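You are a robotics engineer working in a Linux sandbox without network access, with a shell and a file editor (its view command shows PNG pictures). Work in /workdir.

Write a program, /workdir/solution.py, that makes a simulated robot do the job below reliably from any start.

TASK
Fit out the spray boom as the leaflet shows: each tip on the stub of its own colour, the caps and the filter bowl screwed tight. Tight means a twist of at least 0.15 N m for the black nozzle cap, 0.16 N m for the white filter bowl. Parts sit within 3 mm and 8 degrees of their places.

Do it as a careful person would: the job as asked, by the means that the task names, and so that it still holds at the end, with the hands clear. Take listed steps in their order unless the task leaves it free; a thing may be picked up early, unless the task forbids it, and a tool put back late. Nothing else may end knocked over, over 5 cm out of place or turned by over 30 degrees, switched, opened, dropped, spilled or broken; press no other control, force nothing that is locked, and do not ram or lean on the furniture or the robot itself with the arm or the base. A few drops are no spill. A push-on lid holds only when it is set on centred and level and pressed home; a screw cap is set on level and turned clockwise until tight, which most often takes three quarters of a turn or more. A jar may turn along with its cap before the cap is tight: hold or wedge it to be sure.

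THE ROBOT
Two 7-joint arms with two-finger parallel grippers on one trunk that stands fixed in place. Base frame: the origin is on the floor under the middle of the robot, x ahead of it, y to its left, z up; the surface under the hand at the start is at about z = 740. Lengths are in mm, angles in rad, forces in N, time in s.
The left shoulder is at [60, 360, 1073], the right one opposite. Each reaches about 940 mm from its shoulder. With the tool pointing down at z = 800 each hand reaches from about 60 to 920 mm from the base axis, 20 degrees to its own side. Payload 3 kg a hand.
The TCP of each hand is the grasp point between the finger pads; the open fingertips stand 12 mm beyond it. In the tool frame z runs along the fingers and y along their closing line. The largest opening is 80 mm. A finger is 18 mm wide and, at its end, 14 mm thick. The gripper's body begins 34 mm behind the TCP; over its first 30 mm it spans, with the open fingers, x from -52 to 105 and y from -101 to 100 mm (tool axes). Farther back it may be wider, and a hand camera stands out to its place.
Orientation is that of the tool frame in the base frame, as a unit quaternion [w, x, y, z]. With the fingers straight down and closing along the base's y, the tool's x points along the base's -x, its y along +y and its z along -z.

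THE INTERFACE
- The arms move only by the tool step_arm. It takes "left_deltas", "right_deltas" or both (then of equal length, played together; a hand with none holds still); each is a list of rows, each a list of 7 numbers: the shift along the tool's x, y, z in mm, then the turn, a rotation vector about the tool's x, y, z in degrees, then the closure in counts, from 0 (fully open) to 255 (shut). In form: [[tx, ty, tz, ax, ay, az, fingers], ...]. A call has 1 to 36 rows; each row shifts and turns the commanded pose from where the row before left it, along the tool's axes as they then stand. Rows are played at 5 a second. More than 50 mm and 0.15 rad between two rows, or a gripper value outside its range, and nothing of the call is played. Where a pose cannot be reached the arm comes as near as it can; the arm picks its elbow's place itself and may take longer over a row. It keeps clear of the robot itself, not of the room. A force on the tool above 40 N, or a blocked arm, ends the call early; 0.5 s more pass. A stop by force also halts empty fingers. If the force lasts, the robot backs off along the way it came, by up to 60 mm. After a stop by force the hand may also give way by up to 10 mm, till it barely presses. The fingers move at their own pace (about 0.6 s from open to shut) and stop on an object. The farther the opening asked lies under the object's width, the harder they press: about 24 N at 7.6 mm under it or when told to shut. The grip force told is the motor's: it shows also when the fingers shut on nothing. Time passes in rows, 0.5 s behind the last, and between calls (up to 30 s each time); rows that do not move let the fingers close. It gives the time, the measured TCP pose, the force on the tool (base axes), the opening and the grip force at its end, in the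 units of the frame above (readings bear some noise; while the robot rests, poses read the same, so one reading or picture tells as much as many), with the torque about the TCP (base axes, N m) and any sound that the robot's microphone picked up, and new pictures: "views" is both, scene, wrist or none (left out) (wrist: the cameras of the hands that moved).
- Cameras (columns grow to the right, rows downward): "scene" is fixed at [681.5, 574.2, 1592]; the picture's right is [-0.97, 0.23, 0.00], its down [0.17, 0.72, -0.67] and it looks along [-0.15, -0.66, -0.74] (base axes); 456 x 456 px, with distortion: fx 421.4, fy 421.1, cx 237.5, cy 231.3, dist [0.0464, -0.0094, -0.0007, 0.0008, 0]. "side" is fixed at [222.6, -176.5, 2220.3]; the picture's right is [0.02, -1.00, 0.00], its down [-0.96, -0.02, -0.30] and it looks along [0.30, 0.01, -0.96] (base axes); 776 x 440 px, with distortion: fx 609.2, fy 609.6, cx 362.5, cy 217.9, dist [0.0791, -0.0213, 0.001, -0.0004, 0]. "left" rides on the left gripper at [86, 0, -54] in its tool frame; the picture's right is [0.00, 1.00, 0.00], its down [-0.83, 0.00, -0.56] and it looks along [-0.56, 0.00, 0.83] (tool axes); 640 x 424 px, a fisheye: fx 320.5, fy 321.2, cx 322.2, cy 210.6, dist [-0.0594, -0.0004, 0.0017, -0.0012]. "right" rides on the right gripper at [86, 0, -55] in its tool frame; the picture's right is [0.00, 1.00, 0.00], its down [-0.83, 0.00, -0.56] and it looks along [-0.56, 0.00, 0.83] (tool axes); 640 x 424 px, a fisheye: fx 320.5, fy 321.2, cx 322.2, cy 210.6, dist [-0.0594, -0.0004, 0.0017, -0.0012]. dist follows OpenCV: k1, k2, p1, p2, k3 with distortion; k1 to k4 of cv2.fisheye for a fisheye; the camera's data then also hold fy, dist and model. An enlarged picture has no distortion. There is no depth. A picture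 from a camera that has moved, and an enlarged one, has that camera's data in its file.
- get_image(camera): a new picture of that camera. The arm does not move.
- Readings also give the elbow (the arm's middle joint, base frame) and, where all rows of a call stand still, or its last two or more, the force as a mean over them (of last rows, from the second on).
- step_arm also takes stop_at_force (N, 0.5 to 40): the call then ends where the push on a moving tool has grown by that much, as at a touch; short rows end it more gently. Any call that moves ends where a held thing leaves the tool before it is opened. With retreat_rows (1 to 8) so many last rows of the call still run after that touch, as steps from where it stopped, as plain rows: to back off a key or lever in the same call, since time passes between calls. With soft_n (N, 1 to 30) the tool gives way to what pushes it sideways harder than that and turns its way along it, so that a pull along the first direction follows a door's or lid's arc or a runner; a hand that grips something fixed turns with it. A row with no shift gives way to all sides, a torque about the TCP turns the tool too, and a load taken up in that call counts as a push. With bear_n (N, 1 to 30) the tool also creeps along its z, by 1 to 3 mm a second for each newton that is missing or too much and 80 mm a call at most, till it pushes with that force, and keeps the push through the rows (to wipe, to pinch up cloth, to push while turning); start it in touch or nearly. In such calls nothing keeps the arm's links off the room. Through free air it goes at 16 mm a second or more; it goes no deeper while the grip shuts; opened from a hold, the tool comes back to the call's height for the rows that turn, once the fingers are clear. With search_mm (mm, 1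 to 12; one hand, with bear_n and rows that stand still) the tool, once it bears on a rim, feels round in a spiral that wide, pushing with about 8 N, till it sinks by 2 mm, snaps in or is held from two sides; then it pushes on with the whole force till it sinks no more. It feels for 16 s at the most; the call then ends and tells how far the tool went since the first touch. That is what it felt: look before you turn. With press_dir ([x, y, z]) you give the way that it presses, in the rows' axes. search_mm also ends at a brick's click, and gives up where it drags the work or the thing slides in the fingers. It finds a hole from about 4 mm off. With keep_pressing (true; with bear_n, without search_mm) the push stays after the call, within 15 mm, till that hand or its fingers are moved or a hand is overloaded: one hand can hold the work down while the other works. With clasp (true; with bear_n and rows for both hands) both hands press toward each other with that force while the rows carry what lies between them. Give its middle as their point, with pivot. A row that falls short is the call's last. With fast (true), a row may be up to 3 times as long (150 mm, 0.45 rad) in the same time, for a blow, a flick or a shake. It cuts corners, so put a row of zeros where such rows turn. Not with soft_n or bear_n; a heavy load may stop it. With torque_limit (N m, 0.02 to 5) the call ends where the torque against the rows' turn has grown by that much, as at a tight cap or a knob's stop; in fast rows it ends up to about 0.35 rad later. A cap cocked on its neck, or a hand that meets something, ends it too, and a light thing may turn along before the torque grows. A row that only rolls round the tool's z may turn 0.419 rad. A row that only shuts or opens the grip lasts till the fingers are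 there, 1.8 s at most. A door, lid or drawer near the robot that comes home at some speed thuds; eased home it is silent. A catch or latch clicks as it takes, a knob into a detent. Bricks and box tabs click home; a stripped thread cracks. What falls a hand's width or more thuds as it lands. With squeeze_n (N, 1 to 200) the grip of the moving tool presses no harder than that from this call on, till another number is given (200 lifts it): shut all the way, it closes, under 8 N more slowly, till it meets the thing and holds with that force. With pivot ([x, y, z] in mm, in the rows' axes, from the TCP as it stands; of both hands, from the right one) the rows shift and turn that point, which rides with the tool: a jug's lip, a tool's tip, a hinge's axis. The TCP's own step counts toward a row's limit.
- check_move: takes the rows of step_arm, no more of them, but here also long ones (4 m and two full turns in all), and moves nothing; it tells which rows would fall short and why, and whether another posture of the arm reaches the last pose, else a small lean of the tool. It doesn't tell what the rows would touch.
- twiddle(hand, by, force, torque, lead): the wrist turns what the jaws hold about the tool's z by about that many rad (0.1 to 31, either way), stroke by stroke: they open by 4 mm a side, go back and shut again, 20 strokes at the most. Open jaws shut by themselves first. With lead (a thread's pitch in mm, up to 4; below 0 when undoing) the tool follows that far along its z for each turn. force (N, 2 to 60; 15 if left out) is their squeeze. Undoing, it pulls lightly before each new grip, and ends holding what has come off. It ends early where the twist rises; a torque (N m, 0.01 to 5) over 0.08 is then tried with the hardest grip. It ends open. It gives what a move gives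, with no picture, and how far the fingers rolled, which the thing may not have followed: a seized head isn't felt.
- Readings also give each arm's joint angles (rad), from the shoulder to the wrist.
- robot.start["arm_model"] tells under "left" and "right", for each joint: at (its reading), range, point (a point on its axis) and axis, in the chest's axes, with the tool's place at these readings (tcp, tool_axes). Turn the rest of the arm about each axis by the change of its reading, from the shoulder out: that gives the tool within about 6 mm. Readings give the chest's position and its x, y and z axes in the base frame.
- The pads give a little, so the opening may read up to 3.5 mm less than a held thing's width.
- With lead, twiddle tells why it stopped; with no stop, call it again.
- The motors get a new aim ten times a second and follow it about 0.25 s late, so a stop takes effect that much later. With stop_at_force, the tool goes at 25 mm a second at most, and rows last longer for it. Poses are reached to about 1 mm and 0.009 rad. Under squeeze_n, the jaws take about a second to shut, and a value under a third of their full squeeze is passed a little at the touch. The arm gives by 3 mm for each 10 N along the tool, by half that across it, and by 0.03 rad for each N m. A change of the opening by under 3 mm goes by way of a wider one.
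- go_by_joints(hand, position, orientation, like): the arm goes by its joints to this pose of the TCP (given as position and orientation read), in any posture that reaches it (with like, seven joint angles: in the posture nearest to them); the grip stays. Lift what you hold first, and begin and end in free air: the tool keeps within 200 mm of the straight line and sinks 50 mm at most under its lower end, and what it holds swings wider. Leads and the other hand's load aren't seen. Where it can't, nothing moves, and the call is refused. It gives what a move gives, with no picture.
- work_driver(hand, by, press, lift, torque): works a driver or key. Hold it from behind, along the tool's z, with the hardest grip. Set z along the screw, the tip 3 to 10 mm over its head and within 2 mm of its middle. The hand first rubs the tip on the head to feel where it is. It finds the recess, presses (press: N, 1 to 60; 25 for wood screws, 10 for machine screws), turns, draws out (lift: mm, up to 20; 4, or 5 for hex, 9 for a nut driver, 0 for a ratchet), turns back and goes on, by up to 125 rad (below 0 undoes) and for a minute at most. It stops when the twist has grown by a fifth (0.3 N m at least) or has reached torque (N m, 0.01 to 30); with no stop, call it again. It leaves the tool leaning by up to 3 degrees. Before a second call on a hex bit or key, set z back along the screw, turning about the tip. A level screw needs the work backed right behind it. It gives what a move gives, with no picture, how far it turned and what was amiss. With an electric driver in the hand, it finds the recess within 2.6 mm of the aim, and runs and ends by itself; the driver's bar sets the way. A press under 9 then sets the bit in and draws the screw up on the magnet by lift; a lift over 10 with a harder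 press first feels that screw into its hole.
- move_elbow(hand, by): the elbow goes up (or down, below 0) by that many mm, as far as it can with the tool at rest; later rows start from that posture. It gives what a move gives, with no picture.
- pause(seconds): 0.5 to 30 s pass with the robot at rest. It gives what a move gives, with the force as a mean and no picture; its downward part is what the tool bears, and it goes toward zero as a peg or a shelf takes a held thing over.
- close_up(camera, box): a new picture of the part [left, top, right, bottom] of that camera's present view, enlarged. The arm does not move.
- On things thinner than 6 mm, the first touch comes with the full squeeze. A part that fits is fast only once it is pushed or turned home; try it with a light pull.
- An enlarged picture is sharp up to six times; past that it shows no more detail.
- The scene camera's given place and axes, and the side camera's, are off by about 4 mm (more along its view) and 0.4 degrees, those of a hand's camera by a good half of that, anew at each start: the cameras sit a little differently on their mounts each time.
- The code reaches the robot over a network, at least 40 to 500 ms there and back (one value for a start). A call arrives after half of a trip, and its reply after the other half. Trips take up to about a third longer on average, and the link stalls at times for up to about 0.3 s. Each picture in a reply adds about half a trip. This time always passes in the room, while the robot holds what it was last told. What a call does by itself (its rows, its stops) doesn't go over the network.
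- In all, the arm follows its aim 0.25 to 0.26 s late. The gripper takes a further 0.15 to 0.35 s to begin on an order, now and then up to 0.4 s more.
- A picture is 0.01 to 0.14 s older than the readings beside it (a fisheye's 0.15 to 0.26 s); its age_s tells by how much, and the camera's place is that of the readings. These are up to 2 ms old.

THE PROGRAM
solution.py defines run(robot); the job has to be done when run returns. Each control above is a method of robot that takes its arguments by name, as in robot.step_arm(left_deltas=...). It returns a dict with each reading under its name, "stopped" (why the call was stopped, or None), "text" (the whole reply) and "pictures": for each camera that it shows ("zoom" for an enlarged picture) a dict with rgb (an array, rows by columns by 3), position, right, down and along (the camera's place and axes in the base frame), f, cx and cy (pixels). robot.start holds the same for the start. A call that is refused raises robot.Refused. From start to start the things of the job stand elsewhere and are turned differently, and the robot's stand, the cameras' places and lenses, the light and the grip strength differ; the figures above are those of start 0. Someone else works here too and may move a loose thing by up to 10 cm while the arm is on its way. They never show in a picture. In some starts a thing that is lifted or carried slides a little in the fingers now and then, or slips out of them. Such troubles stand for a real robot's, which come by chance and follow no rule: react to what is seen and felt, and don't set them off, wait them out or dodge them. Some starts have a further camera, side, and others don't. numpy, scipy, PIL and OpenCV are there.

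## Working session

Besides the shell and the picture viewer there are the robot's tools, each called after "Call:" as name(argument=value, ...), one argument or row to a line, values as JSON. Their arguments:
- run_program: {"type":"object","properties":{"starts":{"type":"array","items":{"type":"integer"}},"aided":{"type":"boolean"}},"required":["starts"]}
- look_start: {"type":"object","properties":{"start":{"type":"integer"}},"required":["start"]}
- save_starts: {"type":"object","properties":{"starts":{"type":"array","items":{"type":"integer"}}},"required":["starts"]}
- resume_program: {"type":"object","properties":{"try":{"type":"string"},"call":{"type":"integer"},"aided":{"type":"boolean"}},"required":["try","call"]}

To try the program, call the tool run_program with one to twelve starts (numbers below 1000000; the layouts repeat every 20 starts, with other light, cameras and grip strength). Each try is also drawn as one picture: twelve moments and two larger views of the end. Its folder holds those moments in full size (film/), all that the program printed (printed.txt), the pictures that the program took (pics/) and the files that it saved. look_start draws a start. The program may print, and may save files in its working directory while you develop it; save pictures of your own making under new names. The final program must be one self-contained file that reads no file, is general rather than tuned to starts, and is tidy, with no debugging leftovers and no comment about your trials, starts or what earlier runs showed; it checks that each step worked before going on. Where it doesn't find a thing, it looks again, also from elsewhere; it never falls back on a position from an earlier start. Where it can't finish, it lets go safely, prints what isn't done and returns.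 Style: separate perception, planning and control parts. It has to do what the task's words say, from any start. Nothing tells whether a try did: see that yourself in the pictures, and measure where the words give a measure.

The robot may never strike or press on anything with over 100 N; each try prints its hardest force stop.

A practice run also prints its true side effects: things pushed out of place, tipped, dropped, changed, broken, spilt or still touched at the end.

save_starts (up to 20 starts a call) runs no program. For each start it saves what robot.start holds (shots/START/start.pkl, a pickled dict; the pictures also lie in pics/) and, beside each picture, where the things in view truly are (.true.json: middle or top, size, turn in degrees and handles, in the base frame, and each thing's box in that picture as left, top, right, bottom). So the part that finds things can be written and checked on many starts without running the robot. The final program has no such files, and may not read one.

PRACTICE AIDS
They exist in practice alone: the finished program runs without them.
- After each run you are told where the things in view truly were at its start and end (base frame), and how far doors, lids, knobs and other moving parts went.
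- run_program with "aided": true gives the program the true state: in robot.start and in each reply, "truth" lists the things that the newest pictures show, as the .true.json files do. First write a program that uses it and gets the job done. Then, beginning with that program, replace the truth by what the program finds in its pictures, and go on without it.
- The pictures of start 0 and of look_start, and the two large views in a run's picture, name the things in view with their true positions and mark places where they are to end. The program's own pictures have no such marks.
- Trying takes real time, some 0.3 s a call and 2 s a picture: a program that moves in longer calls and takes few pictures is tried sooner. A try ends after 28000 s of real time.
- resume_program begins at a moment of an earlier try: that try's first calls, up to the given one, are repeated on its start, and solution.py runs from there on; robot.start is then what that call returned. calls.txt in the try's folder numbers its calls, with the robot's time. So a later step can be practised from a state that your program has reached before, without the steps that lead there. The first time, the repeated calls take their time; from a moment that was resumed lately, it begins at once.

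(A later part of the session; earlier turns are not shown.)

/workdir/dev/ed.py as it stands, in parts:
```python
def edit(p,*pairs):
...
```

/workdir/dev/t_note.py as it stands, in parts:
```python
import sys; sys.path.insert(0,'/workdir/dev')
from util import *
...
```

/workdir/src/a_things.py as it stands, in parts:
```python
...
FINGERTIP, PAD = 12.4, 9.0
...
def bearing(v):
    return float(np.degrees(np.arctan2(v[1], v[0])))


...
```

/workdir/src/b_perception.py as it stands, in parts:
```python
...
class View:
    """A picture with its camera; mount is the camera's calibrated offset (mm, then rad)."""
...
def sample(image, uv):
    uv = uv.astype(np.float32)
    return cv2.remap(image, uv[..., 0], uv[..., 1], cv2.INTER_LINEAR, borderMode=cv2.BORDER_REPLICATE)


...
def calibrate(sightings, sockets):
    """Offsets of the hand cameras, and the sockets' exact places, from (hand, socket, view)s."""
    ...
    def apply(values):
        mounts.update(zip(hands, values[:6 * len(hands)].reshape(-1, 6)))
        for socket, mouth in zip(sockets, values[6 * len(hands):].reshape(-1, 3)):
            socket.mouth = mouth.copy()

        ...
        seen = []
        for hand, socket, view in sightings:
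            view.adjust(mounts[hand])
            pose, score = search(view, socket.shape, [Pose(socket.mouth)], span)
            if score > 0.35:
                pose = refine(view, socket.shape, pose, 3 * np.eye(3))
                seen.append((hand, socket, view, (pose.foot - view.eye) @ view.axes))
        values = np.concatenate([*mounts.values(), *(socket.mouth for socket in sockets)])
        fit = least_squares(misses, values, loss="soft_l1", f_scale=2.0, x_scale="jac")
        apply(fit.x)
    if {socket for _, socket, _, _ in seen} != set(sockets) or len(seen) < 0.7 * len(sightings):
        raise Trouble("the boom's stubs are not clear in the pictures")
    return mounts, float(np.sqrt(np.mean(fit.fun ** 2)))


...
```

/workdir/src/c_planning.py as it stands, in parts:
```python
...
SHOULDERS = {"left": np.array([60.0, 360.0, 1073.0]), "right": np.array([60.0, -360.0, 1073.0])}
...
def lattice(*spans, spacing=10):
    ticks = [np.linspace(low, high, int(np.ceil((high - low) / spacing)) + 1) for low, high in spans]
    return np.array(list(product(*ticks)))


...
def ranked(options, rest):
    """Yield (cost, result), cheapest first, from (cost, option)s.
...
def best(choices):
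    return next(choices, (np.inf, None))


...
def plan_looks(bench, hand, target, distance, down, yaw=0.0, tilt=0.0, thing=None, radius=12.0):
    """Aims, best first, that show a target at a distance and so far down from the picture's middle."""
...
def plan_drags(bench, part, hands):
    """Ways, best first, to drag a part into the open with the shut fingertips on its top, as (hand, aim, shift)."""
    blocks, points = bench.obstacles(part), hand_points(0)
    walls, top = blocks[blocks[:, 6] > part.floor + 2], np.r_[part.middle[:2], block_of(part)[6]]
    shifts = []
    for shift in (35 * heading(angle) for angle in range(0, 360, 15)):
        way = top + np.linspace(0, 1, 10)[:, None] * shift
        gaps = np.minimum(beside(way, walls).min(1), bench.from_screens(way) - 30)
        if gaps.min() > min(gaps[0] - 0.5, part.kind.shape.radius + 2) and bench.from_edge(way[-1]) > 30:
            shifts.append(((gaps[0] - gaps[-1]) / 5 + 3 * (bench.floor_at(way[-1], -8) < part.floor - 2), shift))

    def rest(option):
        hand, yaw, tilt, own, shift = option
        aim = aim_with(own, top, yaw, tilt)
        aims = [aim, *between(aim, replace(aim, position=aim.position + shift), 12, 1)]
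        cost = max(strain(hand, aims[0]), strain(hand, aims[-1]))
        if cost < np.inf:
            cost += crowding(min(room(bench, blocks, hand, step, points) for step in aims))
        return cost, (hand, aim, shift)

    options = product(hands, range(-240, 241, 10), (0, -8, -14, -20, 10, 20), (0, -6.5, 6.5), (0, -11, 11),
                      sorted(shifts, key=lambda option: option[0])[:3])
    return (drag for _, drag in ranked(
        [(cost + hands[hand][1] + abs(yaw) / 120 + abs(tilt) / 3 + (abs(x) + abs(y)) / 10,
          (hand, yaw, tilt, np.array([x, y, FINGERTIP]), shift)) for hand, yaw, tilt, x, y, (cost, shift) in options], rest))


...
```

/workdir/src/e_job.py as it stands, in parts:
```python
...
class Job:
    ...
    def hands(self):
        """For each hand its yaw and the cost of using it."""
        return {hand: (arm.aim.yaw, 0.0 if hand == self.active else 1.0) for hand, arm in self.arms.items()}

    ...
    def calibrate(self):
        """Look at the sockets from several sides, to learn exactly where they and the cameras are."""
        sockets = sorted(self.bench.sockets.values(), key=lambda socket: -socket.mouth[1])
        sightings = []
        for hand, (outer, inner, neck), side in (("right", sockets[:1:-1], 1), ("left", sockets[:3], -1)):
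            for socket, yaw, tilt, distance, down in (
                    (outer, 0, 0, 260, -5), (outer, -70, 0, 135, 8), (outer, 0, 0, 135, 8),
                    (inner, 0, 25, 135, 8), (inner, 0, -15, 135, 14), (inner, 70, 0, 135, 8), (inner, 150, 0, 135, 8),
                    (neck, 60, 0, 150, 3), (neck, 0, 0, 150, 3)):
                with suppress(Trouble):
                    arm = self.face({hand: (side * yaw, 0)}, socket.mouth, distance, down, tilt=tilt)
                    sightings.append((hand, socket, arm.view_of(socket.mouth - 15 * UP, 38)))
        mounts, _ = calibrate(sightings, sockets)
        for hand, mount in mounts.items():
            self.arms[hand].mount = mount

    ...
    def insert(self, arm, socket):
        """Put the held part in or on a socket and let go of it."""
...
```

```bash
cd /workdir; awk 'length>120{print FILENAME":"FNR": "$0}' src/*.py; cat dev/hook.py; cat dev/summ.py
```

```text
src/a_things.py:111:     section=[(0, -36), (22, -36), (22, -33), (12, -33), (12, -2.3), (10.75, 0), (8.1, 0), (7.3, -1), (7.3, -14), (0, -14)],
src/a_things.py:183:         return np.linalg.norm((self.middle - other.middle)[:2]) < 0.9 * (self.kind.shape.radius + other.kind.shape.radius)
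src/b_perception.py:211:     axes = Rotation.from_rotvec(np.outer((-45, -32, -22, -14, 14, 22, 32, 45), closing), degrees=True).apply(expected.axis)
src/b_perception.py:245:     return not outside.all() and np.percentile(brightness[outside == 0], 75) > np.median(sample(brightness, rim[None])) + 0.15
src/c_planning.py:89:     *(lattice((x, x), (-15, 15), (z, z)) for x, z in ((73, -55), (80, -49), (90, -46), (101, -54), (112, -65), (112, -85))),
src/c_planning.py:307:     costs = np.where(leans < shape.rights_from, 7 * leans / shape.rights_from, 14 + leans / 10) + 6 * falls / shape.radius
src/c_planning.py:347:     return best(ranked([(cost + abs(yaw - bearing(spot - SHOULDERS[hand])) / 120 + abs(yaw - present) / 240, (spot, yaw))
src/c_planning.py:407:           (hand, yaw, tilt, np.array([x, y, FINGERTIP]), shift)) for hand, yaw, tilt, x, y, (cost, shift) in options], rest))
src/d_control.py:168:         return View(self.robot.close_up(camera=self.hand, box=[int(edge) for edge in box])["pictures"]["zoom"], self.mount)
src/e_job.py:55:             return ((cost + extra, hand, aim) for cost, aim in plan_looks(self.bench, hand, target, distance, down, yaw, **wishes))


# ---------------- practice log (not part of the final program)
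import time as _time, traceback as _tb, pickle as _pk, builtins as _bi
np.set_printoptions(precision=2,suppress=True,linewidth=200)
_S={'t0':_time.time(),'clock':0,'n':0,'pics':0,'truth':[]}
_log=open('log.txt','w'); _mv=open('moves.txt','w')
def _p(*a):
    _bi.print(f"[{_S['n']:4d} p{_S['pics']:3d} {_S['clock']:6.0f}s {_time.time()-_S['t0']:5.0f}r]",*a,file=_log,flush=True)
def print(*a):
    _p('##',*a)
    if str(a[0]).startswith(('Stopped','The boom','The hands')): _bi.print(_S['n'],*a)
class _Rob:
    def __init__(s,r): s.r=r; s.start=r.start; s.Refused=r.Refused
    def __getattr__(s,name):
        def call(**k):
            _S['n']+=1
            r=getattr(s.r,name)(**k); _S['clock']=r.get('clock',_S['clock']); _S['pics']+=len(r.get('pictures') or {})
            t=r.get('truth')
            if t: _S['truth']=t['things'] if isinstance(t,dict) else t
            if r.get('stopped'): _p('   stop',name,r['stopped'][:110],[r.get(h+'_force') for h in('left','right')])
            if name=='check_move' and 'fall short' in r['text']: _p('   short',r['text'][:300].replace('\n',' '))
            if name in('step_arm','twiddle','go_by_joints','move_elbow'):
                h=k.get('hand') or ('left' if 'left_deltas' in k else 'right')
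                extra=[l for l in r['text'].split('\n') if not l.startswith(('clock','left_','right_','chest','left joints','right joints','stops so far'))]
                _bi.print(_S['n'],name,h,len(k.get(h+'_deltas',[])),r[h+'_position'],r[h+'_joint angles'],r[h+'_elbow'],r[h+'_opening'],r[h+'_ft_torque'],' | '.join(extra)[:400],file=_mv,flush=True)
            return r
        return call
def _true(kind,p):
    c=[t for t in _S['truth'] if t['name'].split()[-1]==kind.name.split()[-1] and np.linalg.norm(np.array(t['centre'])-p)<25]
    if not c: return ''
    t=min(c,key=lambda t:np.linalg.norm(np.array(t['centre'])-p)); return f"ERR {p-t['centre']} tilt {t.get('tilt')}"
def _wrap(owner,name,after=None,before=None):
    f=owner[name] if isinstance(owner,dict) else getattr(owner,name)
    def g(*a,**k):
        if before: before(*a,**k)
        r=f(*a,**k)
        if after: after(r,*a,**k)
        return r
    if isinstance(owner,dict): owner[name]=g
    else: setattr(owner,name,g)
_A=lambda a:f"{a.position.round(1)} yaw {a.yaw:.0f} tilt {a.tilt:.0f}"
_G=globals()
_wrap(_G,'calibrate',lambda r,s,so:_p('calib rms %.2f'%r[1],{h:(m[:3].round(2).tolist(),(m[3:]*1000).round(1).tolist()) for h,m in r[0].items()},[x.mouth.round(2).tolist() for x in so]))
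def _sv(r,j,*a):
    b=j.bench; _p('survey wall',b.wall,'leaf',b.leaflet,'boards',np.round(b.boards).tolist()); _pk.dump(({k:v for k,v in b.__dict__.items() if k not in('parts','sockets','failed','doubted')},{k:s.mouth for k,s in b.sockets.items()},[(p.kind.name,p.pose.foot,p.pose.axis,p.score) for p in b.parts],{h:(a.mount,a.tint) for h,a in j.arms.items()}),open('bench.pkl','wb'))
    for p in b.parts: _p('    ',p.kind.name,p.middle.round(1),round(p.pose.lean),'%.2f'%p.score)
_wrap(Job,'survey',_sv)
_wrap(Job,'sight',lambda r,j,h,p:_p('sight',r,j.active,p.kind.name,p.middle,'lean %.0f dir %.0f score %.2f'%(p.pose.lean,bearing(p.pose.axis),p.score),_true(p.kind,p.middle),'known',len(j.bench.parts)))
_wrap(Job,'pick',lambda r,j,a,p,pl:_p('  picked op',a.read('opening'),'grip',a.grip.pose.foot,'pitch %.1f'%a.grip.pitch,'elbow',a.read('elbow')),lambda j,a,p,pl:_p('  plan',pl.hand,'direct' if pl.direct else 'RELAY','pick',_A(pl.pick),'op',pl.opening,'place',_A(pl.place)))
_wrap(_G,'locate_held',lambda r,v,sh,e,c,h:_p('  held score %.2f'%r[1],'shift',r[0].at(sh.height/2)-e.at(sh.height/2),'turn %.1f'%np.degrees(np.cross(e.axis,r[0].axis)@c),[_true(k,r[0].at(sh.height/2)) for k in KINDS.values() if k.shape is sh][0]))
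_wrap(Job,'let_go',None,lambda j,a:_p('  let go at',a.held_pose().foot,'lean %.1f'%a.held_pose().lean,'F',a.read('force'),'op',a.read('opening')))
_wrap(_G,'locate_fitted',lambda r,v,k,s:_p('  fitted',k.name,s.name,'rise %.1f score %.2f'%((99,0) if r is None else (r,1)),_true(k,s.mouth+((k.seat if r is None else r)+k.shape.height/2)*UP)))
_wrap(Arm,'twist',lambda r,a,by,t:_p('  twist',a.hand,by,r,_A(a.aim)))
_wrap(Arm,'unwind',lambda r,a:_p('## unwound',a.hand,_A(a.aim),a.read('joint angles')),lambda a:_p('  unwinding',_A(a.aim),a.read('joint angles')))
_wrap(Job,'look_around',lambda r,j,p:_p('  looked around',p,'known',len(j.bench.parts)))
_run=run
def run(robot):
    try: _run(_Rob(robot))
    except Exception: _p(_tb.format_exc()); _bi.print(_tb.format_exc()[-900:])
    _p('end'); _bi.print('end',_S['n'],'calls',_S['pics'],'pics','%.0f s'%_S['clock'],'%.0f real'%(_time.time()-_S['t0']),'%.0f cpu'%_time.process_time(),__import__('resource').getrusage(0).ru_maxrss//1024,'MB')
import sys,re,glob,numpy as np
for d in sys.argv[1:]:
    try: L=open(d+'/log.txt').read().splitlines()
    except Exception as e: print(d,e); continue
    sc={'sight':[],'held':[],'fitted':[]}; er={'sight':[],'held':[],'fitted':[]}; odd=[]; tw=[]; rises={}
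    for l in L:
        b=l[l.index(']')+1:].strip() if l.startswith('[') else l; n=l[1:5].strip()
        k=b.split()[0] if b else ''
        if k in sc:
            m=re.search(r'score (-?[\d.]+)',b); sc[k].append(float(m.group(1)))
            m=re.search(r'ERR \[(.*?)\]',b)
            if m:
                e=np.array(m.group(1).split(),float); er[k].append(np.hypot(*e[:2]))
                if np.hypot(*e[:2])>2 or abs(e[2])>2 or (k=='fitted' and 'rise 99' in b): odd.append(n+' '+b[:130])
            if k=='fitted':
                m=re.search(r'(strainer|core|tip|cap|screen|bowl) \w+ rise (-?[\d.]+)',b); rises.setdefault(m.group(1),[]).append(float(m.group(2)))
        elif k=='##' and 'Fitted' not in b and 'Not done' not in b and 'fitted out' not in b or 'RELAY' in b or k in('Traceback',): odd.append(n+' '+b[:150])
        elif k=='stop' and 'as much as was asked' not in b and 'torque asked' not in b: odd.append(n+' '+b[:150])
        elif k=='twist': m=re.search(r'\(([\d.]+), (\w)',b); tw.append('%.1f%s'%(float(m.group(1)),m.group(2)))
        elif k=='calib': cal=b.split()[2]
    print('==',d,L[-1][:28],'calib',cal,' '.join(f"{k} {min(v,default=0):.2f}/{max(er[k],default=0):.1f}" for k,v in sc.items() if k!='fitted'),'OK' if 'fitted out' in L[-2] else 'FAILED')
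    print('   tw',' '.join(t for t in tw if t!='12.0F'),'|',' '.join(f"{k[:3]} {min(v)}..{max(v)}" if k not in('cap','bowl') else f"{k} {max([x for x in v if x<-8] or [0])}" for k,v in rises.items()))
    for o in odd: print('    ',o)
```

```bash
cd /workdir; rm -rf src_bak_026; cp -r src src_bak_026; python3 - <<'E'
import sys; sys.path.insert(0,'/workdir/dev')
from ed import edit
edit('src/a_things.py',
("(12, -2.3), (10.75, 0), (8.1, 0), (7.3, -1), (7.3, -14), (0, -14)],","(12, -2.3), (10.75, 0), (8.1, 0), (7.3, -1),\n             (7.3, -14), (0, -14)],"),
("        return np.linalg.norm((self.middle - other.middle)[:2]) < 0.9 * (self.kind.shape.radius + other.kind.shape.radius)",
 "        apart = np.linalg.norm((self.middle - other.middle)[:2])\n        return apart < 0.9 * (self.kind.shape.radius + other.kind.shape.radius)"))
edit('src/b_perception.py',
("    axes = Rotation.from_rotvec(np.outer((-45, -32, -22, -14, 14, 22, 32, 45), closing), degrees=True).apply(expected.axis)",
 "    pitches = Rotation.from_rotvec(np.outer((-45, -32, -22, -14, 14, 22, 32, 45), closing), degrees=True)\n    axes = pitches.apply(expected.axis)"),
("    return not outside.all() and np.percentile(brightness[outside == 0], 75) > np.median(sample(brightness, rim[None])) + 0.15",
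 "    within = brightness[outside == 0]\n    return len(within) > 0 and np.percentile(within, 75) > np.median(sample(brightness, rim[None])) + 0.15"),
("""        fit = least_squares(misses, values, loss="soft_l1", f_scale=2.0, x_scale="jac")
        apply(fit.x)
""","""        apply(least_squares(misses, values, loss="soft_l1", f_scale=2.0, x_scale="jac").x)
"""),
("    return mounts, float(np.sqrt(np.mean(fit.fun ** 2)))","    return mounts"))
edit('src/c_planning.py',
("""    *(lattice((x, x), (-15, 15), (z, z)) for x, z in ((73, -55), (80, -49), (90, -46), (101, -54), (112, -65), (112, -85))),""",
"""    *(lattice((x, x), (-15, 15), (z, z))
      for x, z in ((73, -55), (80, -49), (90, -46), (101, -54), (112, -65), (112, -85))),"""),
("    costs = np.where(leans < shape.rights_from, 7 * leans / shape.rights_from, 14 + leans / 10) + 6 * falls / shape.radius\n",
 "    costs = np.where(leans < shape.rights_from, 7 * leans / shape.rights_from, 14 + leans / 10)\n    costs += 6 * falls / shape.radius\n"),
("""    return best(ranked([(cost + abs(yaw - bearing(spot - SHOULDERS[hand])) / 120 + abs(yaw - present) / 240, (spot, yaw))
                        for cost, spot in spots for yaw in range(-220, 221, 20)], rest))""",
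"""    options = [(cost + abs(yaw - bearing(spot - SHOULDERS[hand])) / 120 + abs(yaw - present) / 240, (spot, yaw))
               for cost, spot in spots for yaw in range(-220, 221, 20)]
    return best(ranked(options, rest))"""),
("""    options = product(hands, range(-240, 241, 10), (0, -8, -14, -20, 10, 20), (0, -6.5, 6.5), (0, -11, 11),
                      sorted(shifts, key=lambda option: option[0])[:3])
    return (drag for _, drag in ranked(
        [(cost + hands[hand][1] + abs(yaw) / 120 + abs(tilt) / 3 + (abs(x) + abs(y)) / 10,
          (hand, yaw, tilt, np.array([x, y, FINGERTIP]), shift)) for hand, yaw, tilt, x, y, (cost, shift) in options], rest))""",
"""    ways = product(hands, range(-240, 241, 10), (0, -8, -14, -20, 10, 20), (0, -6.5, 6.5), (0, -11, 11),
                   sorted(shifts, key=lambda option: option[0])[:3])
    options = [(cost + hands[hand][1] + abs(yaw) / 120 + abs(tilt) / 3 + (abs(x) + abs(y)) / 10,
                (hand, yaw, tilt, np.array([x, y, FINGERTIP]), shift)) for hand, yaw, tilt, x, y, (cost, shift) in ways]
    return (drag for _, drag in ranked(options, rest))"""))
edit('src/d_control.py',
("""        return View(self.robot.close_up(camera=self.hand, box=[int(edge) for edge in box])["pictures"]["zoom"], self.mount)""",
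"""        reply = self.robot.close_up(camera=self.hand, box=[int(edge) for edge in box])
        return View(reply["pictures"]["zoom"], self.mount)"""))
edit('src/e_job.py',
("""            return ((cost + extra, hand, aim) for cost, aim in plan_looks(self.bench, hand, target, distance, down, yaw, **wishes))""",
"""            aims = plan_looks(self.bench, hand, target, distance, down, yaw, **wishes)
            return ((cost + extra, hand, aim) for cost, aim in aims)"""),
("""        mounts, _ = calibrate(sightings, sockets)
        for hand, mount in mounts.items():""","""        for hand, mount in calibrate(sightings, sockets).items():"""))
edit('dev/hook.py',("'calib rms %.2f'%r[1]","'calib rms 0'"),("for h,m in r[0].items()","for h,m in r.items()"))
E
dev/build.sh; awk 'length>120{print FILENAME":"FNR": "$0}' src/*.py; diff <(cat src_bak_026/*.py) solution.py | grep -c '^[<>]'; python3 -c "import solution"; rm -rf __pycache__; df -h /workdir | tail -1; du -sh runs
```

```text
1814 solution.py
47
/dev/vda        252G  4.0G   78G   5% /
2.5G	runs
```

Call:
run_program(
  starts=[41,46,47,50,53,55,57,59,42],
)

```text
start 41: the program ran to its end; ended at 1315 s after 553 calls; force stops 0; side effects: none; picture: runs/027_start41/film.png
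truly, at the start (base frame, mm): white nozzle strainer middle [706.0, 213.0, 753.0], turned 171.0 degrees; brass swirl core middle [589.0, 356.0, 766.0], turned -103.0 degrees; green nozzle tip middle [549.0, -156.0, 748.0], turned 171.0 degrees; white nozzle strainer middle [424.0, 271.0, 753.0], turned 136.0 degrees; brass swirl core middle [578.0, 311.0, 766.0], turned -103.0 degrees; yellow nozzle tip middle [648.0, -494.0, 748.0], turned 6.0 degrees; white nozzle strainer middle [734.0, -141.0, 753.0], turned -20.0 degrees; brass swirl core middle [568.0, 266.0, 766.0], turned -103.0 degrees; red nozzle tip middle [493.0, -316.0, 748.0], turned 148.0 degrees; white nozzle strainer middle [744.0, 243.0, 753.0], turned 29.0 degrees; brass swirl core middle [558.0, 221.0, 766.0], turned -103.0 degrees; blue nozzle tip middle [772.0, -257.0, 748.0], turned -133.0 degrees; orange filter screen middle [650.0, -25.0, 762.0], turned -123.0 degrees; black nozzle cap middle [688.0, -139.0, 751.0], turned 18.0 degrees; black nozzle cap middle [782.0, -369.0, 751.0], turned -26.0 degrees; black nozzle cap middle [665.0, -342.0, 751.0], turned -40.0 degrees
truly, at the end (base frame, mm): white nozzle strainer middle [600.0, 105.0, 797.0], turned -104.0 degrees; brass swirl core middle [600.0, 105.0, 816.0], turned -117.0 degrees; green nozzle tip middle [549.0, -156.0, 748.0], turned 171.0 degrees; white nozzle strainer middle [600.0, -138.0, 797.0], turned 120.0 degrees; brass swirl core middle [589.0, 140.0, 746.0], turned -115.0 degrees; yellow nozzle tip middle [648.0, -494.0, 748.0], turned 6.0 degrees; white nozzle strainer middle [600.0, -225.0, 797.0], turned 10.0 degrees; brass swirl core middle [600.0, 18.0, 816.0], turned -119.0 degrees; red nozzle tip middle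 [493.0, -316.0, 748.0], turned 148.0 degrees; white nozzle strainer middle [600.0, 18.0, 797.0], turned 12.0 degrees; brass swirl core middle [600.0, -138.0, 816.0], turned -103.0 degrees; blue nozzle tip middle [772.0, -257.0, 748.0], turned -133.0 degrees; orange filter screen middle [650.0, -25.0, 762.0], turned -123.0 degrees; black nozzle cap middle [688.0, -139.0, 751.0], turned 18.0 degrees; black nozzle cap middle [782.0, -369.0, 751.0], turned -26.0 degrees; black nozzle cap middle [665.0, -342.0, 751.0], turned -40.0 degrees
Fitted: strainer on the blue socket
Fitted: strainer on the red socket
Trouble: the fingers did not get hold of the strainer
Fitted: strainer on the yellow socket
The strainer is not where it was
Looking for: strainer
Trouble: the fingers did not get hold of the strainer
Trouble: the fingers did not get hold of the strainer
Fitted: strainer on the green socket
The core catches on the green socket
Fitted: core on the green socket
Trouble: the core has left the fingers
Fitted: core on the yellow socket
Fitted: core on the red socket
Dragging the core into the open
Trouble: there is no way to take the core
Trouble: there is no way to take the core
Trouble: there is no way to take the core
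Trouble: there is no way to take the core
Trouble: there is no way to take the core
Trouble: there is no way to take the core
Trouble: there is no way to take the core
Trouble: there is no way to take the core
Trouble: there is no way to take the core
Trouble: there is no way to take the core
Trouble: there is no way to take the core
Trouble: there is no way to take the core
Stopped: too many things went wrong
Not done: core on the blue socket
Not done: green tip on the green socket
Not done: yellow tip on the yellow socket
Not done: red tip on the red socket
Not done: blue tip on the blue socket
Not done: cap on the green socket
Not done: cap on the yellow socket
Not done: cap on the red socket
Not done: cap on the blue socket
Not done: screen on the filter socket
Not done: bowl on the filter socket

start 46: the program ran to its end; ended at 1786 s after 882 calls; force stops 0; side effects: none; picture: runs/027_start46/film.png
truly, at the start (base frame, mm): white nozzle strainer middle [507.0, -16.0, 753.0], turned -39.0 degrees; brass swirl core middle [670.0, 288.0, 766.0], turned -93.0 degrees; green nozzle tip middle [626.0, -634.0, 748.0], turned -13.0 degrees; white nozzle strainer middle [741.0, 1.0, 753.0], turned 131.0 degrees; brass swirl core middle [668.0, 242.0, 766.0], turned -93.0 degrees; yellow nozzle tip middle [697.0, -445.0, 748.0], turned -123.0 degrees; white nozzle strainer middle [695.0, 74.0, 753.0], turned 24.0 degrees; brass swirl core middle [665.0, 196.0, 766.0], turned -93.0 degrees; red nozzle tip middle [575.0, -650.0, 748.0], turned -4.0 degrees; white nozzle strainer middle [521.0, 250.0, 753.0], turned 55.0 degrees; brass swirl core middle [663.0, 150.0, 766.0], turned -93.0 degrees; blue nozzle tip middle [794.0, -198.0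, 748.0], turned 137.0 degrees; orange filter screen middle [772.0, -63.0, 762.0], turned -34.0 degrees; black nozzle cap middle [935.0, -476.0, 751.0], turned 18.0 degrees; black nozzle cap middle [807.0, -253.0, 751.0], turned 77.0 degrees; black nozzle cap middle [585.0, -233.0, 751.0], turned -96.0 degrees
truly, at the end (base frame, mm): white nozzle strainer middle [650.0, -325.0, 797.0], turned -57.0 degrees; brass swirl core middle [650.0, 5.0, 816.0], turned -111.0 degrees; green nozzle tip middle [650.0, 5.0, 824.0], turned 77.0 degrees; white nozzle strainer middle [650.0, -238.0, 797.0], turned 16.0 degrees; brass swirl core middle [650.0, -82.0, 816.0], turned -92.0 degrees; yellow nozzle tip middle [650.0, -82.0, 824.0], turned -108.0 degrees; white nozzle strainer middle [650.0, -82.0, 797.0], turned 20.0 degrees; brass swirl core middle [650.0, -238.0, 816.0], turned -109.0 degrees; red nozzle tip middle [651.0, -238.0, 824.0], turned 12.0 degrees; white nozzle strainer middle [650.0, 5.0, 797.0], turned 39.0 degrees; brass swirl core middle [650.0, -324.0, 816.0], turned -123.0 degrees; blue nozzle tip middle [650.0, -324.0, 824.0], turned 152.0 degrees; orange filter screen middle [650.0, -160.0, 814.0], turned -34.0 degrees; black nozzle cap middle [650.0, -238.0, 817.0], turned -86.0 degrees; black nozzle cap middle [650.0, 5.0, 817.0], turned 67.0 degrees; black nozzle cap middle [650.0, -82.0, 817.0], turned -98.0 degrees
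Fitted: strainer on the blue socket
Fitted: strainer on the yellow socket
Fitted: strainer on the green socket
Trouble: the fingers did not get hold of the strainer
The strainer is not where it was
Looking for: strainer
Dragging the strainer into the open
Looking for: strainer
Looking for: strainer
Fitted: strainer on the red socket
Fitted: core on the green socket
Fitted: core on the yellow socket
Fitted: core on the blue socket
Fitted: core on the red socket
Fitted: blue tip on the blue socket
Fitted: yellow tip on the yellow socket
Fitted: red tip on the red socket
Fitted: green tip on the green socket
The cap catches on the green socket
Fitted: cap on the green socket
Fitted: cap on the blue socket
Fitted: cap on the yellow socket
Fitted: cap on the red socket
The screen catches on the filter socket
Fitted: screen on the filter socket
Fitted: bowl on the filter socket
The boom is fitted out

start 47: the program ran to its end; ended at 1434 s after 722 calls; force stops 0; side effects: none; picture: runs/027_start47/film.png
truly, at the start (base frame, mm): white nozzle strainer middle [508.0, 161.0, 753.0], turned -165.0 degrees; brass swirl core middle [652.0, 354.0, 766.0], turned -90.0 degrees; green nozzle tip middle [546.0, -420.0, 748.0], turned -2.0 degrees; white nozzle strainer middle [828.0, 287.0, 753.0], turned -97.0 degrees; brass swirl core middle [652.0, 308.0, 766.0], turned -90.0 degrees; yellow nozzle tip middle [559.0, -319.0, 748.0], turned 92.0 degrees; white nozzle strainer middle [785.0, 315.0, 753.0], turned 134.0 degrees; brass swirl core middle [652.0, 262.0, 766.0], turned -90.0 degrees; red nozzle tip middle [682.0, -520.0, 748.0], turned 83.0 degrees; white nozzle strainer middle [422.0, 69.0, 753.0], turned -87.0 degrees; brass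 swirl core middle [652.0, 216.0, 766.0], turned -90.0 degrees; blue nozzle tip middle [664.0, -434.0, 748.0], turned -83.0 degrees; orange filter screen middle [811.0, -174.0, 762.0], turned 150.0 degrees; black nozzle cap middle [788.0, -533.0, 751.0], turned -150.0 degrees; black nozzle cap middle [747.0, -192.0, 751.0], turned -57.0 degrees; black nozzle cap middle [883.0, -455.0, 751.0], turned -116.0 degrees
truly, at the end (base frame, mm): white nozzle strainer middle [650.0, -138.0, 797.0], turned -168.0 degrees; brass swirl core middle [650.0, 105.0, 816.0], turned -104.0 degrees; green nozzle tip middle [650.0, 105.0, 824.0], turned 13.0 degrees; white nozzle strainer middle [650.0, 18.0, 797.0], turned -114.0 degrees; brass swirl core middle [650.0, 18.0, 816.0], turned -105.0 degrees; yellow nozzle tip middle [651.0, 18.0, 824.0], turned 107.0 degrees; white nozzle strainer middle [650.0, 105.0, 797.0], turned 124.0 degrees; brass swirl core middle [650.0, -137.0, 816.0], turned -91.0 degrees; red nozzle tip middle [650.0, -137.0, 824.0], turned 43.0 degrees; white nozzle strainer middle [650.0, -225.0, 797.0], turned -79.0 degrees; brass swirl core middle [650.0, -225.0, 816.0], turned -105.0 degrees; blue nozzle tip middle [651.0, -225.0, 824.0], turned -82.0 degrees; orange filter screen middle [650.0, -59.0, 814.0], turned 150.0 degrees; black nozzle cap middle [650.0, -225.0, 817.0], turned -161.0 degrees; black nozzle cap middle [650.0, 18.0, 817.0], turned -12.0 degrees; black nozzle cap middle [650.0, 105.0, 817.0], turned -117.0 degrees
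Fitted: strainer on the red socket
Fitted: strainer on the blue socket
Fitted: strainer on the green socket
Fitted: strainer on the yellow socket
Fitted: core on the green socket
Fitted: core on the yellow socket
Fitted: core on the red socket
The core catches on the blue socket
The core catches on the blue socket
Fitted: core on the blue socket
Fitted: yellow tip on the yellow socket
Fitted: green tip on the green socket
Fitted: blue tip on the blue socket
Fitted: red tip on the red socket
Fitted: cap on the red socket
Fitted: cap on the blue socket
Fitted: cap on the yellow socket
Fitted: cap on the green socket
Fitted: screen on the filter socket
The bowl is not where it was
Fitted: bowl on the filter socket
The boom is fitted out

start 50: the program ran to its end; ended at 1477 s after 716 calls; force stops 0; side effects: none; picture: runs/027_start50/film.png
truly, at the start (base frame, mm): white nozzle strainer middle [915.0, -228.0, 753.0], turned 4.0 degrees; brass swirl core middle [780.0, 207.0, 766.0], turned -112.0 degrees; green nozzle tip middle [779.0, -523.0, 748.0], turned 81.0 degrees; white nozzle strainer middle [613.0, 259.0, 753.0], turned 168.0 degrees; brass swirl core middle [762.0, 164.0, 766.0], turned -112.0 degrees; yellow nozzle tip middle [690.0, -713.0, 748.0], turned 131.0 degrees; white nozzle strainer middle [599.0, 78.0, 753.0], turned 66.0 degrees; brass swirl core middle [744.0, 122.0, 766.0], turned -112.0 degrees; red nozzle tip middle [620.0, -542.0, 748.0], turned -179.0 degrees; white nozzle strainer middle [831.0, -79.0, 753.0], turned -165.0 degrees; brass swirl core middle [727.0, 79.0, 766.0], turned -112.0 degrees; blue nozzle tip middle [608.0, -630.0, 748.0], turned 173.0 degrees; orange filter screen middle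 [786.0, -141.0, 762.0], turned -169.0 degrees; black nozzle cap middle [774.0, -590.0, 751.0], turned -138.0 degrees; black nozzle cap middle [792.0, -369.0, 751.0], turned 39.0 degrees; black nozzle cap middle [786.0, -659.0, 751.0], turned 25.0 degrees
truly, at the end (base frame, mm): white nozzle strainer middle [700.0, -375.0, 797.0], turned 11.0 degrees; green nozzle tip middle [700.0, -45.0, 824.0], turned 95.0 degrees; white nozzle strainer middle [700.0, -45.0, 797.0], turned 146.0 degrees; brass swirl core middle [700.0, -45.0, 816.0], turned -127.0 degrees; yellow nozzle tip middle [700.0, -131.0, 824.0], turned 178.0 degrees; white nozzle strainer middle [700.0, -131.0, 797.0], turned 74.0 degrees; brass swirl core middle [700.0, -375.0, 816.0], turned -143.0 degrees; red nozzle tip middle [700.0, -288.0, 824.0], turned -179.0 degrees; white nozzle strainer middle [700.0, -288.0, 797.0], turned -170.0 degrees; brass swirl core middle [700.0, -288.0, 816.0], turned -127.0 degrees; blue nozzle tip middle [701.0, -375.0, 824.0], turned -171.0 degrees; orange filter screen middle [700.0, -210.0, 814.0], turned 160.0 degrees; black nozzle cap middle [700.0, -288.0, 817.0], turned -153.0 degrees; black nozzle cap middle [700.0, -132.0, 817.0], turned 70.0 degrees; black nozzle cap middle [700.0, -375.0, 817.0], turned 25.0 degrees; black nozzle cap middle [700.0, -45.0, 817.0], turned 19.0 degrees
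Fitted: strainer on the yellow socket
Fitted: strainer on the green socket
Fitted: strainer on the red socket
Fitted: strainer on the blue socket
Fitted: core on the green socket
The core catches on the yellow socket
Fitted: core on the yellow socket
Fitted: core on the red socket
Fitted: core on the blue socket
Fitted: red tip on the red socket
Fitted: blue tip on the blue socket
Fitted: green tip on the green socket
Fitted: yellow tip on the yellow socket
Fitted: cap on the red socket
Fitted: cap on the green socket
Fitted: cap on the blue socket
Fitted: cap on the yellow socket
The screen catches on the filter socket
The screen catches on the filter socket
The screen catches on the filter socket
Fitted: screen on the filter socket
The bowl catches on the filter socket
Fitted: bowl on the filter socket
The boom is fitted out

start 53: the program ran to its end; ended at 1720 s after 767 calls; force stops 0; side effects: none; picture: runs/027_start53/film.png
truly, at the start (base frame, mm): white nozzle strainer middle [694.0, 439.0, 753.0], turned -98.0 degrees; brass swirl core middle [703.0, 366.0, 766.0], turned -82.0 degrees; green nozzle tip middle [600.0, -371.0, 748.0], turned 104.0 degrees; white nozzle strainer middle [846.0, -72.0, 753.0], turned 52.0 degrees; brass swirl core middle [710.0, 321.0, 766.0], turned -82.0 degrees; yellow nozzle tip middle [582.0, -461.0, 748.0], turned 91.0 degrees; white nozzle strainer middle [797.0, 161.0, 753.0], turned -11.0 degrees; brass swirl core middle [716.0, 275.0, 766.0], turned -82.0 degrees; red nozzle tip middle [888.0, -436.0, 748.0], turned -27.0 degrees; white nozzle strainer middle [640.0, 289.0, 753.0], turned 127.0 degrees; brass swirl core middle [723.0, 230.0, 766.0], turned -82.0 degrees; blue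 nozzle tip middle [753.0, -117.0, 748.0], turned 119.0 degrees; orange filter screen middle [756.0, -3.0, 762.0], turned 135.0 degrees; black nozzle cap middle [819.0, -369.0, 751.0], turned -60.0 degrees; black nozzle cap middle [495.0, -480.0, 751.0], turned 80.0 degrees; black nozzle cap middle [657.0, -548.0, 751.0], turned 107.0 degrees
truly, at the end (base frame, mm): white nozzle strainer middle [700.0, 105.0, 797.0], turned -101.0 degrees; brass swirl core middle [700.0, 105.0, 816.0], turned -83.0 degrees; green nozzle tip middle [699.0, 105.0, 824.0], turned 119.0 degrees; white nozzle strainer middle [700.0, -225.0, 797.0], turned 53.0 degrees; brass swirl core middle [700.0, -225.0, 816.0], turned -101.0 degrees; yellow nozzle tip middle [701.0, 19.0, 824.0], turned 106.0 degrees; white nozzle strainer middle [700.0, -138.0, 797.0], turned -37.0 degrees; brass swirl core middle [700.0, 19.0, 816.0], turned -96.0 degrees; red nozzle tip middle [700.0, -137.0, 824.0], turned -27.0 degrees; white nozzle strainer middle [700.0, 18.0, 797.0], turned 125.0 degrees; brass swirl core middle [700.0, -138.0, 816.0], turned -95.0 degrees; blue nozzle tip middle [700.0, -225.0, 824.0], turned 176.0 degrees; orange filter screen middle [700.0, -60.0, 814.0], turned 120.0 degrees; black nozzle cap middle [700.0, -138.0, 817.0], turned -73.0 degrees; black nozzle cap middle [700.0, -225.0, 817.0], turned 64.0 degrees; black nozzle cap middle [700.0, 18.0, 817.0], turned 151.0 degrees
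Fitted: strainer on the yellow socket
Fitted: strainer on the green socket
Fitted: strainer on the red socket
Fitted: strainer on the blue socket
Fitted: core on the green socket
The core is not where it was
Fitted: core on the yellow socket
The core catches on the red socket
Fitted: core on the red socket
The core catches on the blue socket
Fitted: core on the blue socket
Fitted: yellow tip on the yellow socket
Fitted: green tip on the green socket
Fitted: red tip on the red socket
Fitted: blue tip on the blue socket
Fitted: cap on the red socket
Fitted: cap on the blue socket
Fitted: cap on the yellow socket
Fitted: cap on the green socket
Fitted: screen on the filter socket
Fitted: bowl on the filter socket
The boom is fitted out

start 55: the program ran to its end; ended at 1889 s after 876 calls; force stops 0; side effects: none; picture: runs/027_start55/film.png
truly, at the start (base frame, mm): white nozzle strainer middle [640.0, 475.0, 753.0], turned -140.0 degrees; brass swirl core middle [504.0, 405.0, 766.0], turned -117.0 degrees; green nozzle tip middle [590.0, -251.0, 748.0], turned -19.0 degrees; white nozzle strainer middle [776.0, 420.0, 753.0], turned -43.0 degrees; brass swirl core middle [483.0, 364.0, 766.0], turned -117.0 degrees; yellow nozzle tip middle [674.0, 76.0, 748.0], turned -138.0 degrees; white nozzle strainer middle [718.0, 244.0, 753.0], turned 42.0 degrees; brass swirl core middle [462.0, 323.0, 766.0], turned -117.0 degrees; red nozzle tip middle [625.0, -422.0, 748.0], turned 25.0 degrees; white nozzle strainer middle [728.0, 167.0, 753.0], turned 102.0 degrees; brass swirl core middle [442.0, 282.0, 766.0], turned -117.0 degrees; blue nozzle tip middle [498.0, -156.0, 748.0], turned 101.0 degrees; orange filter screen middle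 [791.0, 334.0, 762.0], turned -144.0 degrees; black nozzle cap middle [662.0, -179.0, 751.0], turned -78.0 degrees; black nozzle cap middle [810.0, -117.0, 751.0], turned 116.0 degrees; black nozzle cap middle [510.0, 63.0, 751.0], turned 62.0 degrees
truly, at the end (base frame, mm): white nozzle strainer middle [600.0, 205.0, 797.0], turned -141.0 degrees; brass swirl core middle [600.0, 205.0, 816.0], turned -119.0 degrees; green nozzle tip middle [599.0, 205.0, 824.0], turned -125.0 degrees; white nozzle strainer middle [600.0, 118.0, 797.0], turned -56.0 degrees; brass swirl core middle [600.0, 118.0, 816.0], turned -134.0 degrees; yellow nozzle tip middle [600.0, 118.0, 824.0], turned 153.0 degrees; white nozzle strainer middle [600.0, -38.0, 797.0], turned 37.0 degrees; brass swirl core middle [600.0, -38.0, 816.0], turned -135.0 degrees; red nozzle tip middle [599.0, -38.0, 824.0], turned 40.0 degrees; white nozzle strainer middle [600.0, -125.0, 797.0], turned 100.0 degrees; brass swirl core middle [600.0, -125.0, 816.0], turned -117.0 degrees; blue nozzle tip middle [600.0, -125.0, 824.0], turned 101.0 degrees; orange filter screen middle [600.0, 40.0, 814.0], turned -159.0 degrees; black nozzle cap middle [600.0, -125.0, 817.0], turned -75.0 degrees; black nozzle cap middle [600.0, -38.0, 817.0], turned 102.0 degrees; black nozzle cap middle [600.0, 205.0, 817.0], turned 49.0 degrees
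Fitted: strainer on the green socket
Fitted: strainer on the red socket
Fitted: strainer on the blue socket
Fitted: strainer on the yellow socket
The core catches on the green socket
Fitted: core on the green socket
Fitted: core on the yellow socket
Fitted: core on the red socket
The core catches on the blue socket
The core catches on the blue socket
Fitted: core on the blue socket
Fitted: blue tip on the blue socket
Fitted: red tip on the red socket
Fitted: yellow tip on the yellow socket
Trouble: the fingers did not get hold of the green tip
Fitted: green tip on the green socket
Fitted: cap on the green socket
Fitted: cap on the yellow socket
Fitted: cap on the blue socket
Fitted: cap on the red socket
The screen catches on the filter socket
Fitted: screen on the filter socket
Fitted: bowl on the filter socket
The boom is fitted out

start 57: the program ran to its end; ended at 1632 s after 713 calls; force stops 0; side effects: none; picture: runs/027_start57/film.png
truly, at the start (base frame, mm): white nozzle strainer middle [740.0, 238.0, 753.0], turned 22.0 degrees; brass swirl core middle [488.0, 290.0, 766.0], turned -97.0 degrees; green nozzle tip middle [564.0, -562.0, 748.0], turned -147.0 degrees; white nozzle strainer middle [495.0, 61.0, 753.0], turned 53.0 degrees; brass swirl core middle [483.0, 244.0, 766.0], turned -97.0 degrees; yellow nozzle tip middle [575.0, -173.0, 756.0], turned -177.0 degrees; white nozzle strainer middle [630.0, 245.0, 753.0], turned 127.0 degrees; brass swirl core middle [478.0, 199.0, 766.0], turned -97.0 degrees; red nozzle tip middle [483.0, -499.0, 748.0], turned 106.0 degrees; white nozzle strainer middle [685.0, -54.0, 753.0], turned -83.0 degrees; brass swirl core middle [472.0, 153.0, 766.0], turned -97.0 degrees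; blue nozzle tip middle [724.0, -457.0, 748.0], turned 46.0 degrees; orange filter screen middle [644.0, 432.0, 762.0], turned -54.0 degrees; black nozzle cap middle [669.0, -274.0, 751.0], turned 129.0 degrees; black nozzle cap middle [759.0, -85.0, 751.0], turned -115.0 degrees; black nozzle cap middle [656.0, -160.0, 751.0], turned 35.0 degrees
truly, at the end (base frame, mm): white nozzle strainer middle [600.0, 18.0, 797.0], turned 15.0 degrees; brass swirl core middle [600.0, 18.0, 816.0], turned -112.0 degrees; green nozzle tip middle [600.0, 105.0, 824.0], turned -119.0 degrees; white nozzle strainer middle [600.0, -138.0, 797.0], turned 57.0 degrees; brass swirl core middle [600.0, 105.0, 816.0], turned -98.0 degrees; yellow nozzle tip middle [600.0, 18.0, 824.0], turned -163.0 degrees; white nozzle strainer middle [600.0, 105.0, 797.0], turned 101.0 degrees; brass swirl core middle [600.0, -138.0, 816.0], turned -112.0 degrees; red nozzle tip middle [600.0, -138.0, 824.0], turned 105.0 degrees; white nozzle strainer middle [600.0, -225.0, 797.0], turned -157.0 degrees; brass swirl core middle [600.0, -224.0, 816.0], turned -97.0 degrees; blue nozzle tip middle [601.0, -224.0, 824.0], turned 46.0 degrees; orange filter screen middle [601.0, -59.0, 814.0], turned -69.0 degrees; black nozzle cap middle [600.0, -225.0, 817.0], turned 115.0 degrees; black nozzle cap middle [600.0, 18.0, 817.0], turned -133.0 degrees; black nozzle cap middle [600.0, -138.0, 817.0], turned -3.0 degrees
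The strainer is not where it was
Fitted: strainer on the red socket
Fitted: strainer on the green socket
Fitted: strainer on the yellow socket
Fitted: strainer on the blue socket
Fitted: core on the green socket
Fitted: core on the red socket
Fitted: core on the blue socket
Fitted: core on the yellow socket
The blue tip catches on the blue socket
Fitted: blue tip on the blue socket
Fitted: red tip on the red socket
Fitted: green tip on the green socket
Fitted: yellow tip on the yellow socket
Fitted: cap on the blue socket
Fitted: cap on the green socket
Fitted: cap on the yellow socket
Fitted: cap on the red socket
The screen catches on the filter socket
Fitted: screen on the filter socket
Fitted: bowl on the filter socket
The boom is fitted out

start 59: the program ran to its end; ended at 1677 s after 706 calls; force stops 0; side effects: none; picture: runs/027_start59/film.png
truly, at the start (base frame, mm): white nozzle strainer middle [759.0, 358.0, 753.0], turned -24.0 degrees; brass swirl core middle [611.0, 334.0, 766.0], turned -90.0 degrees; green nozzle tip middle [694.0, -263.0, 760.0], turned 81.0 degrees; white nozzle strainer middle [841.0, 158.0, 753.0], turned -16.0 degrees; brass swirl core middle [611.0, 288.0, 766.0], turned -90.0 degrees; yellow nozzle tip middle [526.0, -257.0, 748.0], turned -143.0 degrees; white nozzle strainer middle [542.0, 344.0, 753.0], turned -83.0 degrees; brass swirl core middle [611.0, 242.0, 766.0], turned -90.0 degrees; red nozzle tip middle [490.0, -494.0, 748.0], turned 19.0 degrees; white nozzle strainer middle [540.0, 250.0, 753.0], turned -112.0 degrees; brass swirl core middle [611.0, 196.0, 766.0], turned -90.0 degrees; blue nozzle tip middle [813.0, -315.0, 748.0], turned -165.0 degrees; orange filter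 screen middle [821.0, 201.0, 762.0], turned -160.0 degrees; black nozzle cap middle [473.0, -565.0, 751.0], turned 128.0 degrees; black nozzle cap middle [558.0, -559.0, 751.0], turned -123.0 degrees; black nozzle cap middle [725.0, -122.0, 751.0], turned -45.0 degrees
truly, at the end (base frame, mm): white nozzle strainer middle [600.0, -138.0, 797.0], turned -34.0 degrees; brass swirl core middle [600.0, 105.0, 816.0], turned -105.0 degrees; green nozzle tip middle [600.0, 105.0, 824.0], turned 80.0 degrees; white nozzle strainer middle [600.0, -225.0, 797.0], turned 2.0 degrees; brass swirl core middle [600.0, 18.0, 816.0], turned -114.0 degrees; yellow nozzle tip middle [600.0, 19.0, 824.0], turned -128.0 degrees; white nozzle strainer middle [600.0, 105.0, 797.0], turned -98.0 degrees; brass swirl core middle [600.0, -137.0, 816.0], turned -90.0 degrees; red nozzle tip middle [600.0, -137.0, 824.0], turned 18.0 degrees; white nozzle strainer middle [600.0, 18.0, 797.0], turned -118.0 degrees; brass swirl core middle [600.0, -225.0, 816.0], turned -90.0 degrees; blue nozzle tip middle [600.0, -225.0, 824.0], turned -166.0 degrees; orange filter screen middle [600.0, -60.0, 814.0], turned -175.0 degrees; black nozzle cap middle [600.0, -138.0, 817.0], turned 115.0 degrees; black nozzle cap middle [600.0, -225.0, 817.0], turned -139.0 degrees; black nozzle cap middle [600.0, 105.0, 817.0], turned -35.0 degrees
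Fitted: strainer on the green socket
Fitted: strainer on the yellow socket
Fitted: strainer on the red socket
Fitted: strainer on the blue socket
Fitted: core on the green socket
Fitted: core on the yellow socket
Fitted: core on the red socket
Fitted: core on the blue socket
Fitted: yellow tip on the yellow socket
Fitted: green tip on the green socket
Fitted: red tip on the red socket
Fitted: blue tip on the blue socket
Fitted: cap on the blue socket
The cap catches on the green socket
Fitted: cap on the green socket
Fitted: cap on the red socket
Fitted: cap on the yellow socket
The screen catches on the filter socket
Fitted: screen on the filter socket
Fitted: bowl on the filter socket
The boom is fitted out

start 42: the program ran to its end; ended at 4455 s after 2585 calls; force stops 0; side effects: pressed on partition with the arm or base; picture: runs/027_start42/film.png
truly, at the start (base frame, mm): white nozzle strainer middle [450.0, 223.0, 753.0], turned -100.0 degrees; brass swirl core middle [638.0, 350.0, 766.0], turned -91.0 degrees; green nozzle tip middle [564.0, -542.0, 748.0], turned 84.0 degrees; white nozzle strainer middle [545.0, 410.0, 753.0], turned 90.0 degrees; brass swirl core middle [637.0, 304.0, 766.0], turned -91.0 degrees; yellow nozzle tip middle [577.0, -244.0, 748.0], turned 127.0 degrees; white nozzle strainer middle [748.0, 442.0, 753.0], turned -114.0 degrees; brass swirl core middle [636.0, 258.0, 766.0], turned -91.0 degrees; red nozzle tip middle [677.0, -397.0, 760.0], turned -92.0 degrees; white nozzle strainer middle [795.0, -172.0, 753.0], turned 153.0 degrees; brass swirl core middle [635.0, 212.0, 766.0], turned -91.0 degrees; blue nozzle tip middle [805.0, -219.0, 748.0], turned -111.0 degrees; orange filter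 screen middle [778.0, 223.0, 762.0], turned 154.0 degrees; black nozzle cap middle [576.0, -317.0, 751.0], turned 162.0 degrees; black nozzle cap middle [848.0, -350.0, 751.0], turned -87.0 degrees; black nozzle cap middle [540.0, -73.0, 751.0], turned 119.0 degrees
truly, at the end (base frame, mm): white nozzle strainer middle [650.0, -138.0, 797.0], turned -108.0 degrees; brass swirl core middle [650.0, 105.0, 816.0], turned -103.0 degrees; green nozzle tip middle [650.0, 105.0, 824.0], turned 97.0 degrees; white nozzle strainer middle [650.0, 18.0, 797.0], turned 79.0 degrees; brass swirl core middle [650.0, 18.0, 816.0], turned -107.0 degrees; yellow nozzle tip middle [651.0, 18.0, 824.0], turned 122.0 degrees; white nozzle strainer middle [650.0, 105.0, 797.0], turned -128.0 degrees; brass swirl core middle [650.0, -138.0, 816.0], turned -44.0 degrees; red nozzle tip middle [650.0, -138.0, 824.0], turned -92.0 degrees; white nozzle strainer middle [650.0, -225.0, 797.0], turned 125.0 degrees; brass swirl core middle [650.0, -225.0, 816.0], turned -106.0 degrees; blue nozzle tip middle [650.0, -225.0, 824.0], turned -126.0 degrees; orange filter screen middle [650.0, -59.0, 814.0], turned 138.0 degrees; black nozzle cap middle [650.0, -225.0, 817.0], turned 147.0 degrees; black nozzle cap middle [650.0, 18.0, 817.0], turned -75.0 degrees; black nozzle cap middle [650.0, 105.0, 817.0], turned 103.0 degrees
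w socket
Fitted: core on the green socket
Fitted: core on the yellow socket
Trouble: the core has left the fingers
Fitted: core on the red socket
The core catches on the blue socket
Fitted: core on the blue socket
Fitted: red tip on the red socket
Fitted: yellow tip on the yellow socket
Fitted: blue tip on the blue socket
Fitted: green tip on the green socket
Fitted: cap on the blue socket
Fitted: cap on the green socket
Fitted: cap on the red socket
Fitted: cap on the yellow socket
Fitted: screen on the filter socket
The bowl is not where it was
The bowl is not where it was
Looking for: bowl
The bowl is not where it was
Looking for: bowl
The bowl is not where it was
Looking for: bowl
The bowl is not where it was
Looking for: bowl
The bowl is not where it was
Looking for: bowl
Trouble: the right hand was stopped: stopped in row 8 (right hand): the held thing left the tool; the commanded pose is now the measured one
Trouble: the bowl has left the fingers
Looking for: bowl
The bowl is not where it was
Looking for: bowl
The bowl is not where it was
Looking for: bowl
The bowl is not where it was
Looking for: bowl
The bowl is not where it was
Looking for: bowl
The bowl is not where it was
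Looking for: bowl
The bowl is not where it was
Looking for: bowl
The bowl is not where it was
Looking for: bowl
The bowl is not where it was
Looking for: bowl
The bowl is not where it was
Looking for: bowl
The bowl is not where it was
Looking for: bowl
The bowl is not where it was
Looking for: bowl
The bowl is not where it was
Looking for: bowl
The bowl is not where it was
Looking for: bowl
The bowl is not where it was
Looking for: bowl
The bowl is not where it was
Looking for: bowl
The bowl is not where it was
Looking for: bowl
The bowl is not where it was
Looking for: bowl
The bowl is not where it was
Looking for: bowl
The bowl is not where it was
Looking for: bowl
The bowl is not where it was
Looking for: bowl
The bowl is not where it was
Looking for: bowl
The bowl is not where it was
Looking for: bowl
The bowl is not where it was
Looking for: bowl
The bowl is not where it was
Looking for: bowl
The bowl is not where it was
Looking for: bowl
The bowl is not where it was
Looking for: bowl
The bowl is not where it was
Looking for: bowl
The bowl is not where it was
Looking for: bowl
The bowl is not where it was
Looking for: bowl
The bowl is not where it was
Looking for: bowl
The bowl is not where it was
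Looking for: bowl
Fitted: bowl on the filter socket
The boom is fitted out
```

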